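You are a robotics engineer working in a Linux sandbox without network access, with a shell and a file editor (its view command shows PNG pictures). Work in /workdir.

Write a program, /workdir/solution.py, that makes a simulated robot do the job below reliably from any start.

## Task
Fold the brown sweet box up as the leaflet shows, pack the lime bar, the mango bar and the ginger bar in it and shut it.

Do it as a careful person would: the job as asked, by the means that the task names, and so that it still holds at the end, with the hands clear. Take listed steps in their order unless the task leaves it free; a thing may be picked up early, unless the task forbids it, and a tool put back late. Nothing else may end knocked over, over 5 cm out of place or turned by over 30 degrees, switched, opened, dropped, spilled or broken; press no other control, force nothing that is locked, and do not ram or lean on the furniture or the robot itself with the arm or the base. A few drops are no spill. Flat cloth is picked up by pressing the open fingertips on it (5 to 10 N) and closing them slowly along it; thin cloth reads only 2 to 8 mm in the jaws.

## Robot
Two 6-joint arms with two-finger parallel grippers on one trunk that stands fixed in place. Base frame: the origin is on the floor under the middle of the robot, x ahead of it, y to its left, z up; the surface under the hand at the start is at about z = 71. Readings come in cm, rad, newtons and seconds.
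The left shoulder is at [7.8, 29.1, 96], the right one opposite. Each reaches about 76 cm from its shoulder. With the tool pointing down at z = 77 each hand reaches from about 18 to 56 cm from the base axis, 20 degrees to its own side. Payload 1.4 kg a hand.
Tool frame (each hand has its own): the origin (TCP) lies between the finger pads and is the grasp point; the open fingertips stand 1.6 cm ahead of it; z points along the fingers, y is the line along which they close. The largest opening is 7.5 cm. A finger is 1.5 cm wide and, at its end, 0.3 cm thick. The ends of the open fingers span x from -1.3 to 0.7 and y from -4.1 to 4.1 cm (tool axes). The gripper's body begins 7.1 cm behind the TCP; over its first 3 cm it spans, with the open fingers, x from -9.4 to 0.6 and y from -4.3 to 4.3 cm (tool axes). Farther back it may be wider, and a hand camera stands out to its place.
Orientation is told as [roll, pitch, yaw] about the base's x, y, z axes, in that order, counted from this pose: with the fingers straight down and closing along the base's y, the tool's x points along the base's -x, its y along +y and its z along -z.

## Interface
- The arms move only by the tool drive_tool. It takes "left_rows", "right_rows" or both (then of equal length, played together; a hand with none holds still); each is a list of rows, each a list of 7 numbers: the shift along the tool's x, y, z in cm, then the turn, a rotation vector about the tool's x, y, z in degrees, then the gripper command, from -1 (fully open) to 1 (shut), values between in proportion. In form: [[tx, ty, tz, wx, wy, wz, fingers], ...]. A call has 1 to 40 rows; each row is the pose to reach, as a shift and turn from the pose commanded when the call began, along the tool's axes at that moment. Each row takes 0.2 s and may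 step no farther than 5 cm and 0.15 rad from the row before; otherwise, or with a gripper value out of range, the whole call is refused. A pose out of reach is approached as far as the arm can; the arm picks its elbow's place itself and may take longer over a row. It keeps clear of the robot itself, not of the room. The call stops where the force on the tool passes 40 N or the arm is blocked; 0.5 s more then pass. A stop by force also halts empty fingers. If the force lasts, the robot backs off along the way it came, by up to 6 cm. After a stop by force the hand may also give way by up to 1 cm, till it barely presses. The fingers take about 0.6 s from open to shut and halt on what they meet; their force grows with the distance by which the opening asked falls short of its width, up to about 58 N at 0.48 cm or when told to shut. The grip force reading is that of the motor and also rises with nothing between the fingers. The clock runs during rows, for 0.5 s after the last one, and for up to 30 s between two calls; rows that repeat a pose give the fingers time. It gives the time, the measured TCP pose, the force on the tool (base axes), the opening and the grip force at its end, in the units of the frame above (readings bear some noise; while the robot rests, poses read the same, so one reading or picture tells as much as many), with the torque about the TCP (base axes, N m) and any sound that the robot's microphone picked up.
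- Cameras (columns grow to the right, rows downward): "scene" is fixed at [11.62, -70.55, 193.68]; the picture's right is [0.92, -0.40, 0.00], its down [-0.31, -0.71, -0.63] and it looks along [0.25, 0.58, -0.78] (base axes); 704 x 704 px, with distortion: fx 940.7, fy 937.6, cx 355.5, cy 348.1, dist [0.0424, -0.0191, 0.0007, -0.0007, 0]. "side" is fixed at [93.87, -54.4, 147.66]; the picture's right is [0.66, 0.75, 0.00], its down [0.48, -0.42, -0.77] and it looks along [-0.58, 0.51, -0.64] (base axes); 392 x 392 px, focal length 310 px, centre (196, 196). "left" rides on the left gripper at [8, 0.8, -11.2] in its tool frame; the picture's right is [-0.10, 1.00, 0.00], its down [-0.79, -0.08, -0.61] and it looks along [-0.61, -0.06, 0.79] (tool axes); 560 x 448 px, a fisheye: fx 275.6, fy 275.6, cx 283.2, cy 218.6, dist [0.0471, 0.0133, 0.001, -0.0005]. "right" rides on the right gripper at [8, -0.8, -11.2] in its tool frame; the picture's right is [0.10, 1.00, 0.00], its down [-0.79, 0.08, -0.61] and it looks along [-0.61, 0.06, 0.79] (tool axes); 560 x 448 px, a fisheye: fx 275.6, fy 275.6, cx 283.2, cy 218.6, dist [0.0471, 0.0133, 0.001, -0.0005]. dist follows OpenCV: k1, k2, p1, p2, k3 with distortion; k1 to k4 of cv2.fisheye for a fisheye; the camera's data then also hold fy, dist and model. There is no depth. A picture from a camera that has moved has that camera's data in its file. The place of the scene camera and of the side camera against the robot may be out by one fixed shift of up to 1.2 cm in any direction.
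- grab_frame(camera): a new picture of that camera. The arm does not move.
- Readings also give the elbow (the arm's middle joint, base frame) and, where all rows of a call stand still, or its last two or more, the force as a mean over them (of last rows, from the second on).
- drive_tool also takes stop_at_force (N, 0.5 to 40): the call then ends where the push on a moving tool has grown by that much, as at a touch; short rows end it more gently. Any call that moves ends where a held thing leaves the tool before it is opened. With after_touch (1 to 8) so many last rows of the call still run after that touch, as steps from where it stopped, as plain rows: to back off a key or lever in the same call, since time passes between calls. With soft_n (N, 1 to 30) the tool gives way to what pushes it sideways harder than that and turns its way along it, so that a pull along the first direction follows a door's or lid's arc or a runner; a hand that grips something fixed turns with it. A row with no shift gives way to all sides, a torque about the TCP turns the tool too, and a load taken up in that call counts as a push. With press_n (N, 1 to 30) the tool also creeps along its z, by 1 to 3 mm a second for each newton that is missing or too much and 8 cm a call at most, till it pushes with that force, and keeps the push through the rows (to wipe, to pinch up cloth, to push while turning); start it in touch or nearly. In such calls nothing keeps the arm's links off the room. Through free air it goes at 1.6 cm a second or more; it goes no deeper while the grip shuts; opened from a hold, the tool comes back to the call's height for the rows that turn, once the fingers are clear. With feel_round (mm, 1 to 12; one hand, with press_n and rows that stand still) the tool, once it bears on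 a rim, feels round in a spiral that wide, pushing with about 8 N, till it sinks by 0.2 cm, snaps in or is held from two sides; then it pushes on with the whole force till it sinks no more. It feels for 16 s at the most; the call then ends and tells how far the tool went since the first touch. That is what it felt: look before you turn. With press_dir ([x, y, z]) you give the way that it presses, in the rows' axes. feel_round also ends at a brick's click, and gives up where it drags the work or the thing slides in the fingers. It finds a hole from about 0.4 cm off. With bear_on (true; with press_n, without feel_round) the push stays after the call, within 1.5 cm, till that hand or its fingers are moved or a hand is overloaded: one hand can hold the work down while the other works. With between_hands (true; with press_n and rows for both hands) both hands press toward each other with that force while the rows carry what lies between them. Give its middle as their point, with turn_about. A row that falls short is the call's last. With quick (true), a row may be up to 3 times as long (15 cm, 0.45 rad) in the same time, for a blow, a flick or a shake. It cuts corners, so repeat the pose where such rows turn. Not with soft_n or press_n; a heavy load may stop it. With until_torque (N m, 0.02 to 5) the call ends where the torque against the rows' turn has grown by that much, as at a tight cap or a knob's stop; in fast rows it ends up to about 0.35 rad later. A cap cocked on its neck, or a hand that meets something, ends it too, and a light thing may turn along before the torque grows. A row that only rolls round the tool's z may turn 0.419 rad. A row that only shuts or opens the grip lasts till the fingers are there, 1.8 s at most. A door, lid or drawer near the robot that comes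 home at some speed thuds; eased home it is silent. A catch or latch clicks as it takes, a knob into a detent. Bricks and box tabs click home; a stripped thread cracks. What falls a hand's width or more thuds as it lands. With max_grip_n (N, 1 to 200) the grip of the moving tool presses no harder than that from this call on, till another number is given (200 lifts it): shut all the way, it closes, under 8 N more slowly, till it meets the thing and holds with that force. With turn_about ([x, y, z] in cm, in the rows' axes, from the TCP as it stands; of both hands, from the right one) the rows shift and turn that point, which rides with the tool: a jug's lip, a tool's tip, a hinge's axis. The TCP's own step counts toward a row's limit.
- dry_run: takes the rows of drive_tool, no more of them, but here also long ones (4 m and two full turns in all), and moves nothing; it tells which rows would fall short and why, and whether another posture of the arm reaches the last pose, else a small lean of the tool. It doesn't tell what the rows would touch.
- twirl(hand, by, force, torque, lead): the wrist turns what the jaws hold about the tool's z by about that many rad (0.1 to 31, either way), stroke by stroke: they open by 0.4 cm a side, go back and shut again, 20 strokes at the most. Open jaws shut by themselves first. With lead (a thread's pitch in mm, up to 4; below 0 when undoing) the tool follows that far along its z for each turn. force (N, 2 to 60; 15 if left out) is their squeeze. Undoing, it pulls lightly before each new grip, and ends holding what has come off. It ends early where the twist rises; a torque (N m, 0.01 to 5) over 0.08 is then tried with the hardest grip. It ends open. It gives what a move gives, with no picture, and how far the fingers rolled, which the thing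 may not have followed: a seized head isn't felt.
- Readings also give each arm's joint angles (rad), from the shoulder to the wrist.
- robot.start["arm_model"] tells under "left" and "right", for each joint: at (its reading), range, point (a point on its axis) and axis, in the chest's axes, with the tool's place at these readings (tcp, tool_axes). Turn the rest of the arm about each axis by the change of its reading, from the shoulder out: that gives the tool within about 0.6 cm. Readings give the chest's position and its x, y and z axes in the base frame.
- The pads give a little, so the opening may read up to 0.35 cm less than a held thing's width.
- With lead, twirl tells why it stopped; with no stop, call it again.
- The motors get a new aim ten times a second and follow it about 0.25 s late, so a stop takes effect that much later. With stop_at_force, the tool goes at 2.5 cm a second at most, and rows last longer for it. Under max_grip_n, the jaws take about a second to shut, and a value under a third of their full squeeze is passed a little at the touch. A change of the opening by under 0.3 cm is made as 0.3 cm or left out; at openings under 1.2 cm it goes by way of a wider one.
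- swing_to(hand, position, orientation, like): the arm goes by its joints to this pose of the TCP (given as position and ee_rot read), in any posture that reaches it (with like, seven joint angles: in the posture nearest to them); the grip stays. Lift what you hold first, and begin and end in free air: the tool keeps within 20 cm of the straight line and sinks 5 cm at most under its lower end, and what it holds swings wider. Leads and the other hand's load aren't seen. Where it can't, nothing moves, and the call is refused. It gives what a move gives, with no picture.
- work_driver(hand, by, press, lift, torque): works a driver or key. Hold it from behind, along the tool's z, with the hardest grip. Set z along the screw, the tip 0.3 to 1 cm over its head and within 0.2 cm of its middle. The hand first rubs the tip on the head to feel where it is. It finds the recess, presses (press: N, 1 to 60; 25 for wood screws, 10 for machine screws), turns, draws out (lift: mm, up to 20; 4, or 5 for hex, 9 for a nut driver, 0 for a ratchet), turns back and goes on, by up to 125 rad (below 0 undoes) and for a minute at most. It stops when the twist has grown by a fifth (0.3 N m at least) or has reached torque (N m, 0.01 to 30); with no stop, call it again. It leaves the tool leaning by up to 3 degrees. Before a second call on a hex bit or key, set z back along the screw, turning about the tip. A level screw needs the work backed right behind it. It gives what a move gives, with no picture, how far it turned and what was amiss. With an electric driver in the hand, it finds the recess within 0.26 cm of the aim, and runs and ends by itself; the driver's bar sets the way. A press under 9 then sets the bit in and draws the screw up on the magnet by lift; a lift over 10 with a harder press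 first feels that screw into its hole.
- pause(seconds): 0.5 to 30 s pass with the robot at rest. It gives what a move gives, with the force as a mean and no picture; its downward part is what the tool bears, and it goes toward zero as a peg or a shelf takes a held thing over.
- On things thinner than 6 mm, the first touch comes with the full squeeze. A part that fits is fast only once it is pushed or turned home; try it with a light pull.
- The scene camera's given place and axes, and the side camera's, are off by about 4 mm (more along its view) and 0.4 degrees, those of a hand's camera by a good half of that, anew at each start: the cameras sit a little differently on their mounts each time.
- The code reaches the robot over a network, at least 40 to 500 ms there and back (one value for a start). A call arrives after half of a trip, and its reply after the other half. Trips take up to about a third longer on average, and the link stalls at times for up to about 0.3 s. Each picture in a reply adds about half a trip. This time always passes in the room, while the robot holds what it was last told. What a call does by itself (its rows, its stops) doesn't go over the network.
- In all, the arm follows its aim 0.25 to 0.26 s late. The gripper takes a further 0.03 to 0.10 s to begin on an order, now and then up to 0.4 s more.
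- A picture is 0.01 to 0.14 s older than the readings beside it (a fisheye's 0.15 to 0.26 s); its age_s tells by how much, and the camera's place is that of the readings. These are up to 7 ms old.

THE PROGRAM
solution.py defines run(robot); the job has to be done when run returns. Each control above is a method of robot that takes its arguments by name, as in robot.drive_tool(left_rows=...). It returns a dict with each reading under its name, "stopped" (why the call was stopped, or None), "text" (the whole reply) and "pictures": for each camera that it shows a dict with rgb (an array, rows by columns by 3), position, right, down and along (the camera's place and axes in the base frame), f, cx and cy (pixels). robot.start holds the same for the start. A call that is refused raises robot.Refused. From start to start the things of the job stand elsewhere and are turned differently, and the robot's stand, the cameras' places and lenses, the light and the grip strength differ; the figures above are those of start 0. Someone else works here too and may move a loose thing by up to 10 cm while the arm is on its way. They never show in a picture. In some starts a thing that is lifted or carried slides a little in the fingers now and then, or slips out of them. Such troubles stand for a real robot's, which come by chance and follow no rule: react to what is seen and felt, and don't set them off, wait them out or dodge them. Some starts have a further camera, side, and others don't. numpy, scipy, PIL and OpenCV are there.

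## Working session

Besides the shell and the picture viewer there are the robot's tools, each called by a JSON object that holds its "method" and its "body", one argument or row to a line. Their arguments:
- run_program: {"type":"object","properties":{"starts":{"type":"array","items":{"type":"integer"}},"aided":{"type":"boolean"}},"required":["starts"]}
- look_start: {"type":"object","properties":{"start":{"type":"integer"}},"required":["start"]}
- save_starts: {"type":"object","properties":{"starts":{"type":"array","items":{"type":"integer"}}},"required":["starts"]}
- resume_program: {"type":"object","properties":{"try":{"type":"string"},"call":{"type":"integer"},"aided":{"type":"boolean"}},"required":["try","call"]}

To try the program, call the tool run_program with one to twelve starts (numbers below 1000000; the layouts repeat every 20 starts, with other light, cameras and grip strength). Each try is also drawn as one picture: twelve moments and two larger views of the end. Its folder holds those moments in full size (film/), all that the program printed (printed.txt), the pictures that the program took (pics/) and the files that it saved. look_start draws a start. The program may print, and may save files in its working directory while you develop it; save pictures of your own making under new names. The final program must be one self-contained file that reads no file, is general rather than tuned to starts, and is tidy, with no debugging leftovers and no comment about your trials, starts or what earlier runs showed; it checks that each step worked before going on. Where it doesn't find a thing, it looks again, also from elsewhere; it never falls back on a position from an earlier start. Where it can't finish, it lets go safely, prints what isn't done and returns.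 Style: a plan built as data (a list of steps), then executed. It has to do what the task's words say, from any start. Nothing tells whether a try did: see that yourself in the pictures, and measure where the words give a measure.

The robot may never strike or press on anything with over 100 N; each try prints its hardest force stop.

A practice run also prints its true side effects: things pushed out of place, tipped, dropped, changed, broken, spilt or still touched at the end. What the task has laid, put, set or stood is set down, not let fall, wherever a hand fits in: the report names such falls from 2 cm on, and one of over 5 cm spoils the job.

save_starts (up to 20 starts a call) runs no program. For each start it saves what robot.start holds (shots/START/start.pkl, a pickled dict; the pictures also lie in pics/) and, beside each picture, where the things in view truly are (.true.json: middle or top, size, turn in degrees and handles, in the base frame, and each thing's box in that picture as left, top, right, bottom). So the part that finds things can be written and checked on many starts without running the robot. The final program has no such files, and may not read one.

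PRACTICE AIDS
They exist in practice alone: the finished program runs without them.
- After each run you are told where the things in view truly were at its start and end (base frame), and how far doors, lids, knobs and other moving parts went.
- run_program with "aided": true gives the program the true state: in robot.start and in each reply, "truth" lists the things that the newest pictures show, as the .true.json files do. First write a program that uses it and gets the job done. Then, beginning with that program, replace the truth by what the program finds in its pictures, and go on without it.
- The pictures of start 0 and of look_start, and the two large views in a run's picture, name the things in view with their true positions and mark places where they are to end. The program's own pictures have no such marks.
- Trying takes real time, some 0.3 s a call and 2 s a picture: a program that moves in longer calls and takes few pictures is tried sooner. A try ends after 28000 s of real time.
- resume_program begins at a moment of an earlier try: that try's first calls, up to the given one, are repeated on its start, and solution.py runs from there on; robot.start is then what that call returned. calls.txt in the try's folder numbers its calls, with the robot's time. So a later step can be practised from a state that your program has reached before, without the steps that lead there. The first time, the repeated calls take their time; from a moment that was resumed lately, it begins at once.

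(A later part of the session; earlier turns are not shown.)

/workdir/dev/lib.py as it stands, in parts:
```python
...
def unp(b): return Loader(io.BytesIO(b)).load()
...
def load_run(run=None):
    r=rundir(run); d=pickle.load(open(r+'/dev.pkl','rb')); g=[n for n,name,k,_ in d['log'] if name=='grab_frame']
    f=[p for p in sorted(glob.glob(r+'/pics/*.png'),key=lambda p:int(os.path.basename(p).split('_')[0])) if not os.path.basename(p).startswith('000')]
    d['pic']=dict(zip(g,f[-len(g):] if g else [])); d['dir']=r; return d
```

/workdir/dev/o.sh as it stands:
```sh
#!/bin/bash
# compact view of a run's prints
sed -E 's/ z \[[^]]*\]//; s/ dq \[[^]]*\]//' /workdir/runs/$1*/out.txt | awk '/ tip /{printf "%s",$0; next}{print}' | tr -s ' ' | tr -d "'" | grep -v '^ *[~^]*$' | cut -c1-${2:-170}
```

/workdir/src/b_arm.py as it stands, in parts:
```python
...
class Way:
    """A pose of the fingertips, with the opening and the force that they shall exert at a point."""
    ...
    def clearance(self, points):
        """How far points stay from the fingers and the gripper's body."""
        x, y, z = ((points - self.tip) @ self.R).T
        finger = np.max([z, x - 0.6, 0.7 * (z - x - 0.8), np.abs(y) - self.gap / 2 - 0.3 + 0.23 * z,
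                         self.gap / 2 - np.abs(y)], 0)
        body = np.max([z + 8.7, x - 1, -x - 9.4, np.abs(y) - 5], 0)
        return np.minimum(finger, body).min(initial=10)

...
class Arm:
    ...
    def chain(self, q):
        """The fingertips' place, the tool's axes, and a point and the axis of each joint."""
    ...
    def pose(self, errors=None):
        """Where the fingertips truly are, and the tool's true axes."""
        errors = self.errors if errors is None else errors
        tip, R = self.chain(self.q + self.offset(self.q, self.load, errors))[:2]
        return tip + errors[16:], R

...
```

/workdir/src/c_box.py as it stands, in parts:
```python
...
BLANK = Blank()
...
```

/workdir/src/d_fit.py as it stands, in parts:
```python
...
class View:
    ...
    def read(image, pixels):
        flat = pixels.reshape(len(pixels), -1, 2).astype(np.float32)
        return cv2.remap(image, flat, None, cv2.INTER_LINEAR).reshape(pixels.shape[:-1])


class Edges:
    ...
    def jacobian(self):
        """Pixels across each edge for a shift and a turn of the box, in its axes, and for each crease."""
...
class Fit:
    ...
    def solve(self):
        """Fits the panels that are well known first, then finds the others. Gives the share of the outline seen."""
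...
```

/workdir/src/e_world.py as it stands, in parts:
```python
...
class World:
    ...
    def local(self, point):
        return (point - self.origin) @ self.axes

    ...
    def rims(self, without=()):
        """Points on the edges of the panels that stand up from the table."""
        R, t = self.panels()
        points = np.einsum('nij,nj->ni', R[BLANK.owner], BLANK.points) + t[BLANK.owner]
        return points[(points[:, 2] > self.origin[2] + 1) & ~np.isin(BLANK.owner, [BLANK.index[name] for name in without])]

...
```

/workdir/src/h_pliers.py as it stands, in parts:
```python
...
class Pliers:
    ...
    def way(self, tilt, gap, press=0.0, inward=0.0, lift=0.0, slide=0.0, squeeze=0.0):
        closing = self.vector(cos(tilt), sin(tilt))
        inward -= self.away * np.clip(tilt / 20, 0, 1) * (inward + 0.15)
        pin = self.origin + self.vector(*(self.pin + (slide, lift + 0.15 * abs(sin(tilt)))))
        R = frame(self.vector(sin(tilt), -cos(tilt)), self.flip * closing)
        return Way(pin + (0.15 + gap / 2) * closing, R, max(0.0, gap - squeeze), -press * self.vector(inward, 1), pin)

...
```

```bash
cd /workdir && cat > dev/p.sh <<'EOF'
#!/bin/bash
# very compact view: p.sh RUN [cols]
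/workdir/dev/o.sh $1 ${3:-100} | sed -E 's/ err\([^)]*\)//; s/tilt/t/; s/ gap / g/; s/ in / i/; s/ G / G/; s/ a / a/; s/: the held thing left the tool/ left/; s/ \((left|right) hand\)//; s/^ //' | awk -v n=${2:-3} '/^==/{if(k%n)printf "\n"; print; k=0; next}{printf "%s%s",$0,(++k%n?" | ":"\n")}'; echo
EOF
chmod +x dev/p.sh; dev/p.sh 062 4 | head -60
```

```text
resumed end 638 mismatch 0.02 | 
== end @639 t=1019.9
#643 right hand out of reach, approached as far as the arm can=row 6 (row 6: the arm would meet the | #650 l 0.81/146 box 40.1 11.7 -11 ls 88/89 lfe 90/90 lbe 84/84 rs 89/89 rf | 
== tuck @651 t=1044.7
#654 l 0.70/63 box 40.1 11.6 -11 | #662 l 0.71/63 box 41.6 11.4 -12 | #665 l 0.70/76 box 41.4 11.5 -12 | #668 3.73 t -3.5 i-0.08 g3.65 G14.0 a0.7
#673 30.0 t 24.7 i-0.21 g3.59 G10.1 a27.8 | #680 l 0.72/135 box 41.3 11.5 -12 lf 9/11 | #683 l 0.71/77 box 41.3 11.5 -12 | #686 3.7 t -3.0 i-0.20 g3.57 G14.5 a12.2
#693 51.27 t 38.6 i-0.43 g3.51 G9.7 a53.9 | #700 l 0.71/134 box 41.4 11.4 -12 lf 25/28 | #703 l 0.72/77 box 41.3 11.5 -12 | #706 3.4 t -2.6 i-0.35 g3.17 G13.9 a31.6
#708 3.25 t -1.8 i-0.27 g3.09 G15.0 a30.9 | #710 3.13 t -2.2 i-0.28 g3.04 G16.5 a31.2 | #717 67.53 t 39.1 i-0.58 g2.94 G14.3 a75.3 | #724 l 0.70/136 box 41.3 11.4 -12 lf 44/42
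#727 l 0.70/84 box 41.3 11.4 -12 | #730 70 t 10.9 i-4.00 g5.88 G0.1 a65.0 | #731 152.78 t 25.7 i-3.71 g2.37 G0.0 a136.2 | #732 169.78 t 20.4 i-3.64 g1.62 G0.1 a159.0
#733 177.78 t 16.0 i-3.70 g1.68 G15.8 a160.2 | #733 177 t 16.0 i-3.70 g1.68 G15.8 a160.2 | #740 l 0.70/127 box 41.3 11.2 -12 lf 93/95 | #743 l 0.66/89 box 41.3 11.3 -12
#746 160.78 t 17.6 i-4.43 g2.18 G0.1 a160.2 | #747 177.78 t 3.6 i-4.50 g2.16 G2.1 a172.0 | #748 185.78 t -4.2 i-4.45 g2.12 G0.6 a172.0 | #748 177 t -4.2 i-4.45 g2.12 G0.6 a172.0
#755 l WIDE 0.78/160 box 42.0 14.6 -12 lf 102/104 | 
== rwing @756 t=1252.7
#759 l 0.73/63 box 42.0 14.6 -12 | #767 l 0.72/63 box 41.6 11.7 -12 | #770 l 0.69/103 box 41.7 11.7 -12 | #773 3.75 t -2.1 i0.13 g3.70 G14.9 a2.9
#778 30.0 t 27.2 i0.11 g3.57 G8.3 a31.2 | #785 l 0.70/105 box 41.6 12.0 -12 rlw 10/13 | #788 l 0.70/98 box 41.6 11.8 -12 | #791 3.71 t -1.7 i-0.13 g3.57 G14.9 a15.0
#798 51.9 t 39.6 i-0.27 g3.46 G8.9 a56.8 | #805 l 0.68/108 box 41.3 11.7 -11 rlw 26/30 | #808 l 0.67/104 box 41.4 11.7 -11 | #811 3.36 t -1.2 i-0.21 g3.07 G10.0 a37.5
#813 3.15 t -1.0 i0.02 g2.92 G14.7 a35.0 | #814 STOP row 1: the force on the tool passed its limit at 40 N (the readings are from  | #815 3.02 t -2.9 i-0.74 g2.92 G15.6 a33.8 | #817 2.91 t -1.0 i-0.71 g2.71 G19.4 a38.1
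#824 69.0 t 39.7 i-0.92 g2.65 G9.4 a80.0 | #832 l 0.65/86 box 40.5 11.7 -11 rlw 46/45 | #835 l 0.71/65 box 40.5 11.7 -11 | #843 l 0.73/64 box 41.9 11.5 -12
#846 l 0.68/96 box 41.9 11.5 -12 | #849 70 t 12.1 i-3.77 g5.84 G0.2 a69.0 | #850 141.67 t 33.1 i-2.92 g2.67 G8.3 a68.3 | #851 158.67 t 32.5 i-2.30 g1.78 G22.1 a76.1
#852 166.67 t 31.9 i-2.27 g1.66 G31.7 a77.3 | #852 166.67 t 31.9 i-2.27 g1.66 G31.7 a77.3 | #859 l NOT SEEN WIDE 0.54/59 box 41.9 11.5 -12 rlw 98~10/45 | #861 l WIDE 0.66/82 box 39.5 11.3 -10 rlw 47/45
#864 l 0.65/66 box 39.4 11.2 -10 | #872 l 0.72/63 box 41.8 11.2 -12 | #875 l 0.69/98 box 41.8 11.2 -12 | #878 70 t 11.6 i-3.97 g5.86 G0.0 a72.6
#879 149.67 t 29.3 i-3.07 g2.69 G13.4 a64.1 | #880 166.67 t 32.6 i-2.70 g1.62 G25.5 a80.0 | #881 174.67 t 32.3 i-2.61 g1.41 G30.0 a83.8 | #881 174.67 t 32.3 i-2.61 g1.41 G30.0 a83.8
#888 l NOT SEEN WIDE 0.56/60 box 41.8 11.2 -12 rlw 103~10/48 | #890 l WIDE 0.68/82 box 38.9 11.3 -11 rlw 49/48 | #893 l 0.74/64 box 38.9 11.2 -11 | #901 l 0.72/65 box 41.8 11.2 -12
#904 l 0.69/98 box 41.9 11.2 -12 | #907 70 t 11.6 i-4.23 g6.09 G0.1 a72.1 | #908 157.67 t 22.8 i-3.08 g2.52 G19.3 a62.6 | #909 STOP row 5 left
#910 174.67 t 30.1 i-3.64 g1.22 G0.0 a103.4 | #911 182.67 t 7.4 i-3.75 g1.47 G0.1 a78.5 | #911 177 t 7.4 i-3.75 g1.47 G0.1 a78.5 | #919 l NOT SEEN WIDE 0.61/61 box 41.9 11.2 -12 rlw 105~10/57
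#921 l WIDE 0.67/83 box 38.5 11.4 -11 rlw 57/57 | #924 l 0.72/63 box 38.4 11.3 -11 | #932 l 0.71/65 box 41.9 11.3 -12 | #935 l WIDE 0.80/98 box 42.1 11.3 -12
#938 70 t 12.0 i-4.38 g6.51 G0.0 a67.1 | #939 158 t 21.0 i-3.40 g2.58 G3.8 a122.1 | #940 175 t 30.8 i-2.83 g1.53 G0.1 a122.1 | #941 183 t 16.6 i-2.40 g0.73 G1.0 a108.6
#941 177 t 16.6 i-2.40 g0.73 G1.0 a108.6 | #948 l 0.60/92 box 41.4 11.2 -8 rlw 68/69 | #951 l 0.66/100 box 41.4 11.1 -8 | #954 70 t 1.7 i-4.48 g5.86 G0.0 a72.1
#955 158 t 18.9 i-3.87 g2.69 G0.9 a141.9 | #956 175 t 17.0 i-3.49 g1.70 G1.5 a160.9 | #957 183 t 8.4 i-3.44 g1.70 G28.0 a155.1 | #957 177 t 8.4 i-3.44 g1.70 G28.0 a155.1
#964 l 0.63/101 box 41.2 11.1 -8 rlw 90/92 | #967 l 0.68/85 box 41.2 11.0 -8 | #970 158 t 19.7 i-4.04 g2.31 G0.1 a155.6 | #971 175 t 9.2 i-3.95 g1.97 G0.0 a170.0
#972 183 t 6.1 i-3.90 g1.70 G1.7 a172.0 | #972 177 t 6.1 i-3.90 g1.70 G1.7 a172.0 | #979 l WIDE 0.68/106 box 45.1 10.6 -6 rlw 101/104 | 
== lwing @980 t=1734.9
#983 l 0.70/65 box 45.1 10.5 -6 | #991 l 0.72/62 box 41.9 11.5 -11 | #994 l 0.65/100 box 41.9 11.5 -12 | #997 3.75 t -4.2 i0.85 g3.51 G3.5 a0.0
#999 3.53 t -4.5 i0.87 g3.34 G2.4 a-0.0 | #1001 3.29 t -4.0 i0.88 g3.30 G15.2 a0.1 | #1008 39.11 t 34.6 i1.06 g3.28 G13.9 a36.3 | #1015 l 0.62/64 box 41.8 11.7 -11 llw 16/17
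#1018 l 0.68/100 box 41.7 11.7 -11 | #1021 3.64 t -3.6 i0.18 g3.55 G16.9 a16.9 | #1028 52.18 t 34.8 i0.44 g3.42 G11.6 a55.2 | #1035 l 0.56/68 box 41.8 11.7 -11 llw 30~2/29
#1038 l 0.66/97 box 41.7 11.8 -11 | #1041 3.3 t -3.7 i0.06 g3.15 G20.8 a30.0 | #1047 65.88 t 34.3 i0.27 g3.00 G5.1 a70.1 | #1054 l 0.55/68 box 41.7 11.8 -11 llw 39~2/38
#1057 l 0.53/94 box 41.7 11.8 -11 | #1060 70 t 12.8 i-3.19 g5.59 G0.0 a65.8 | #1061 141.67 t 31.8 i-2.89 g2.04 G0.1 a141.5 | #1062 158.67 t 31.2 i-2.87 g1.68 G0.0 a151.1
#1063 166.67 t 31.4 i-2.81 g1.22 G7.1 a159.9 | #1063 166.67 t 31.4 i-2.81 g1.22 G7.1 a159.9 | #1071 l WIDE 0.70/78 box 41.6 11.4 -10 llw 91/95 | #1074 l 0.68/97 box 41.5 11.5 -11
#1077 149.67 t 24.5 i-3.92 g2.69 G0.0 a146.5 | #1078 166.67 t 15.6 i-3.92 g1.91 G0.0 a166.9 | #1079 174.67 t 15.6 i-3.92 g1.91 G0.0 a166.9 | #1079 174.67 t 15.6 i-3.92 g1.91 G0.0 a166.9
#1086 l 0.64/64 box 41.6 11.5 -11 llw 97/100 | 
== fin @1087 t=1955.6
```

```bash
cd /workdir && python3 - <<'EOF'
exec(open('/workdir/dev/lib.py').read())
d=load_run('062')
M={m['n']:m for m in d['moves']}
L=[l for l in d['looks'] if l[0]==846][0]; w=unp(L[2]); a=w.arms['left']
for n,name,k,r in d['log']:
    if (729<=n<=731 or 848<=n<=852 or 877<=n<=880 or 953<=n<=955 or 1059<=n<=1061) and n in M:
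        b=[t for t in (r.get('truth') or []) if t['name']=='brown sweet box']; m=M[n]
        J=a.jacobian(m['aim']); F=np.linalg.solve(0.01*J.T,m['load'])
        print(n,len(k.get('left_rows',[])),'F',r['left_wrist_force'],'plan',F[:3].round(1),'miss',a.chain(m['q'])[0]-a.chain(m['aim'])[0],'q',np.degrees(m['q']).round(),'dq',np.degrees(m['q']-m['aim']).round(1),*( [b[0]['centre'],b[0]['tilt']] if b else []))
EOF
```

```text
729 10 F [1.4, 1.2, 19.2] plan [ -0.4  -1.7 -18. ] miss [-0.5  -0.1  -0.28] q [ -6.  55.  80.  42.  90. -21.] dq [ 0.1  0.1  0.6  0.1  0.1 -0.4] [43.0, 11.2, 73.2] 0
730 16 F [0.9, 2.7, 16.9] plan [ -0.6  -2.5 -17. ] miss [-0.4  -0.16 -0.27] q [  0.  51.  86.  37. 102. -15.] dq [-0.2 -0.   0.6 -0.  -0.9 -0.2] [43.1, 11.3, 73.1] 0
731 31 F [0.7, 2.8, 17.1] plan [ -0.5  -1.7 -21. ] miss [ 0.1   0.31 -0.19] q [  8.  50.  91.  32. 116.  -7.] dq [-0.1  0.1  0.7 -1.4  0.8 -0.2] [43.1, 11.3, 73.2] 0
848 13 F [3.2, 0.1, 16.8] plan [ -1.8   0.5 -18. ] miss [-0.06 -0.05 -0.2 ] q [  8.  59.  70.  47.  91. -96.] dq [ 0.   0.   0.4 -0.5 -0.1  0.1] [43.5, 11.4, 73.2] 0
849 20 F [1.0, -0.3, 13.1] plan [ -0.3   0.2 -17. ] miss [-0.01 -0.12 -0.15] q [  7.  46.  96.  22.  90. -97.] dq [-0.1  0.1  0.2 -0.4 -0.5  0. ] [43.6, 11.4, 73.2] 0
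850 31 F [2.3, 0.0, 9.9] plan [  2.3  -0.4 -16.7] miss [ 0.76 -0.87  0.57] q [  6.  36. 125. -17.  86. -96.] dq [ 0.  -0.3 -0.2 -1.6 -2.4  0.7] [42.1, 10.5, 73.2] 0
851 8 F [-4.4, -0.9, 19.9] plan [  2.3  -0.4 -16.2] miss [ 0.66 -0.29  1.09] q [  7.  36. 124. -15.  88. -94.] dq [-0.  -1.3 -0.5  0.2 -0.7  1.5] [41.4, 11.1, 73.2] 0
852 3 F [-7.1, 0.4, 24.6] plan [  2.2  -0.4 -15.8] miss [ 0.5  -0.07  1.35] q [  8.  36. 123. -14.  89. -94.] dq [-0.1 -2.  -0.7  1.7 -0.2  1.5] [41.4, 11.1, 73.2] 0
877 13 F [1.5, -0.6, 17.1] plan [ -1.8   0.5 -18. ] miss [-0.2   0.16 -0.22] q [  8.  59.  70.  48.  91. -96.] dq [-0.2  0.3 -0.2  0.4 -0.1 -0.1] [43.5, 11.2, 73.2] 0
878 20 F [2.3, -0.6, 13.2] plan [ -0.3   0.2 -16.9] miss [-0.16  0.06 -0.17] q [  7.  46.  96.  23.  90. -96.] dq [-0.1  0.1  0.1  0.1 -0.1 -0. ] [43.5, 11.2, 73.2] 0
879 34 F [-0.7, -0.3, 14.8] plan [  2.5  -0.5 -18.3] miss [ 0.85 -0.98  0.53] q [  7.  36. 121. -10.  86. -95.] dq [ 0.  -0.2 -0.3 -1.8 -2.7  1.5] [41.9, 10.3, 73.2] 0
880 6 F [-3.2, 0.1, 22.2] plan [  2.3  -0.4 -16.3] miss [ 0.45 -0.19  1.24] q [  8.  35. 125. -16.  88. -94.] dq [-0.1 -1.8  0.1  0.1 -0.7  1.6] [41.4, 10.8, 73.2] 0
953 13 F [1.9, -0.5, 17.8] plan [ -1.9   0.4 -17.9] miss [-0.09  0.04 -0.17] q [  7.  55.  79.  44.  91. -93.] dq [-0.1  0.2 -0.1  0.1 -0.3  0.2] [43.0, 11.0, 73.2] 0
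954 10 F [3.2, -1.4, 15.7] plan [ -3.6   0.6 -16.9] miss [-0.18  0.01 -0.16] q [  7.  50.  87.  37.  91. -93.] dq [-0.1  0.1  0.2  0.  -0.3  0.2] [43.0, 11.0, 73.2] 0
955 39 F [-1.4, 0.9, 17.9] plan [  2.1  -0.2 -20.9] miss [ 0.65 -0.41 -0.15] q [  7.  38. 115.   5.  89. -93.] dq [-0.2  0.8 -0.9 -0.8 -1.5 -0.1] [43.0, 11.0, 73.2] 0
1059 12 F [-1.1, -0.2, 17.6] plan [  1.6  -0.2 -17.9] miss [-0.11 -0.27 -0.05] q [  5.  30. 127.  18.  90. -98.] dq [ 0.1 -0.2  0.2 -0.  -0.8 -0.1] [43.3, 11.7, 73.2] 0
1060 24 F [-5.0, 1.1, 17.5] plan [  4.1  -0.5 -16.9] miss [-0.3  -0.11 -0.01] q [  6.  40. 108.  41.  92. -97.] dq [ 0.   0.1 -0.1  0.8 -0.4 -0.4] [43.3, 11.7, 73.2] 0
1061 32 F [-3.8, 0.3, 21.5] plan [  5.   -0.6 -20.5] miss [-0.26  0.06  0.2 ] q [  7.  60.  75.  71.  93. -95.] dq [ 0.  -0.  -0.   0.8  0.2 -0.1] [43.3, 11.7, 73.2] 0
```

```bash
cd /workdir && python3 - <<'EOF'
exec(open('/workdir/dev/lib.py').read())
d=load_run('062')
M={m['n']:m for m in d['moves']}
for ln,ns in ((846,(848,849,850)),(875,(878,879)),(951,(954,955)),(1057,(1060,1061))):
  w=unp([l for l in d['looks'] if l[0]==ln][0][2]); a=w.arms['left']
  for n in ns:
    m=M[n]; a.load=m['load']; a.q=m['aim']; tip,R=a.pose(); g=[r['left_finger_gap'] for k,_,_,r in d['log'] if k==n][0]; way=Way(tip,R,g)
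    o={}
    for p in ('lid flap','right back ear','left lid wing','right lid wing'):
        P=w.rims([k for k in BLANK.names if k!=p])
        if len(P): o[p]=round(way.clearance(P),2)
    print(n,w.local(tip),'x_tool',R[:,0]@w.axes,o)
EOF
python3 - <<'EOF'
import glob,os
f=sorted(glob.glob('/workdir/runs/062*/film/*')); print([os.path.basename(x) for x in f])
EOF
```

```text
848 [ 7.73 19.34  0.05] x_tool [ 0.  1. -0.] {'lid flap': np.float64(4.36), 'right back ear': np.float64(4.1), 'right lid wing': np.float64(1.06)}
849 [ 6.86 19.35  0.8 ] x_tool [ 0.  1. -0.] {'lid flap': np.float64(3.95), 'right back ear': np.float64(4.57), 'right lid wing': np.float64(0.43)}
850 [ 5.06 19.22  0.93] x_tool [ 0.  1. -0.] {'lid flap': np.float64(4.08), 'right back ear': np.float64(5.12), 'right lid wing': np.float64(3.56)}
878 [ 6.84 19.37  0.8 ] x_tool [ 0.  1. -0.] {'lid flap': np.float64(3.96), 'right back ear': np.float64(4.57), 'right lid wing': np.float64(0.39)}
879 [ 4.83 19.39  0.8 ] x_tool [ 0.  1. -0.] {'lid flap': np.float64(3.94), 'right back ear': np.float64(5.15), 'right lid wing': np.float64(3.57)}
954 [ 6.38 19.32  0.26] x_tool [ 0.  1. -0.] {'lid flap': np.float64(4.43), 'right back ear': np.float64(4.23), 'right lid wing': np.float64(0.03)}
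955 [ 4.45 19.28  0.63] x_tool [ 0.  1. -0.] {'lid flap': np.float64(4.07), 'right back ear': np.float64(5.01), 'right lid wing': np.float64(2.86)}
1060 [-7.03 19.37  0.79] x_tool [-0.  1. -0.] {'lid flap': np.float64(3.98), 'right back ear': np.float64(4.31), 'left lid wing': np.float64(0.7), 'right lid wing': np.float64(8.02)}
1061 [-5.49 19.18  0.86] x_tool [-0.  1. -0.] {'lid flap': np.float64(4.17), 'right back ear': np.float64(2.06), 'left lid wing': np.float64(3.59), 'right lid wing': np.float64(4.09)}
['00_1018s.png', '01_1073s.png', '02_1130s.png', '03_1253s.png', '04_1319s.png', '05_1392s.png', '06_1465s.png', '07_1543s.png', '08_1630s.png', '09_1812s.png', '10_1907s.png', '11_1956s.png']
```

```bash
cd /workdir; ls; wc -l src/*.py dev/*.py
```

```text
__pycache__
dev
pics
runs
shots
solution.py
src
src_ctx5
start0
v
    73 src/a_geo.py
   192 src/b_arm.py
   127 src/c_box.py
   235 src/d_fit.py
   146 src/e_world.py
   239 src/f_rig.py
   203 src/h_pliers.py
    73 src/j_slide.py
    83 src/k_ears.py
   147 src/l_front.py
    13 dev/bench.py
    13 dev/bench2.py
    15 dev/e1.py
    18 dev/e10.py
    28 dev/e11.py
    29 dev/e12.py
    26 dev/e2.py
    14 dev/e3.py
    16 dev/e4.py
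    22 dev/e5.py
    25 dev/e6.py
    24 dev/e7.py
    27 dev/e8.py
    13 dev/e9.py
    23 dev/ev.py
    11 dev/guard.py
    92 dev/harness.py
    34 dev/kin.py
     4 dev/lg.py
    30 dev/lib.py
    14 dev/mk.py
    35 dev/mock.py
     1 dev/model.py
    11 dev/pics.py
    20 dev/sheet.py
     6 dev/st.py
    19 dev/t1.py
    14 dev/t10.py
     8 dev/t11.py
    12 dev/t12.py
     8 dev/t13.py
     5 dev/t14.py
     6 dev/t15.py
    15 dev/t16.py
    12 dev/t17.py
    22 dev/t2.py
    27 dev/t3.py
    14 dev/t4.py
    11 dev/t5.py
    14 dev/t6.py
    10 dev/t7.py
    10 dev/t8.py
     9 dev/t9.py
    31 dev/util.py
    56 dev/vis0.py
    18 dev/x1.py
    70 dev/x2.py
    30 dev/x3.py
    11 dev/x4.py
     1 dev/x5.py
    18 dev/x6.py
    18 dev/x7.py
    74 dev/xcal.py
    64 dev/xlib.py
  2689 total
```

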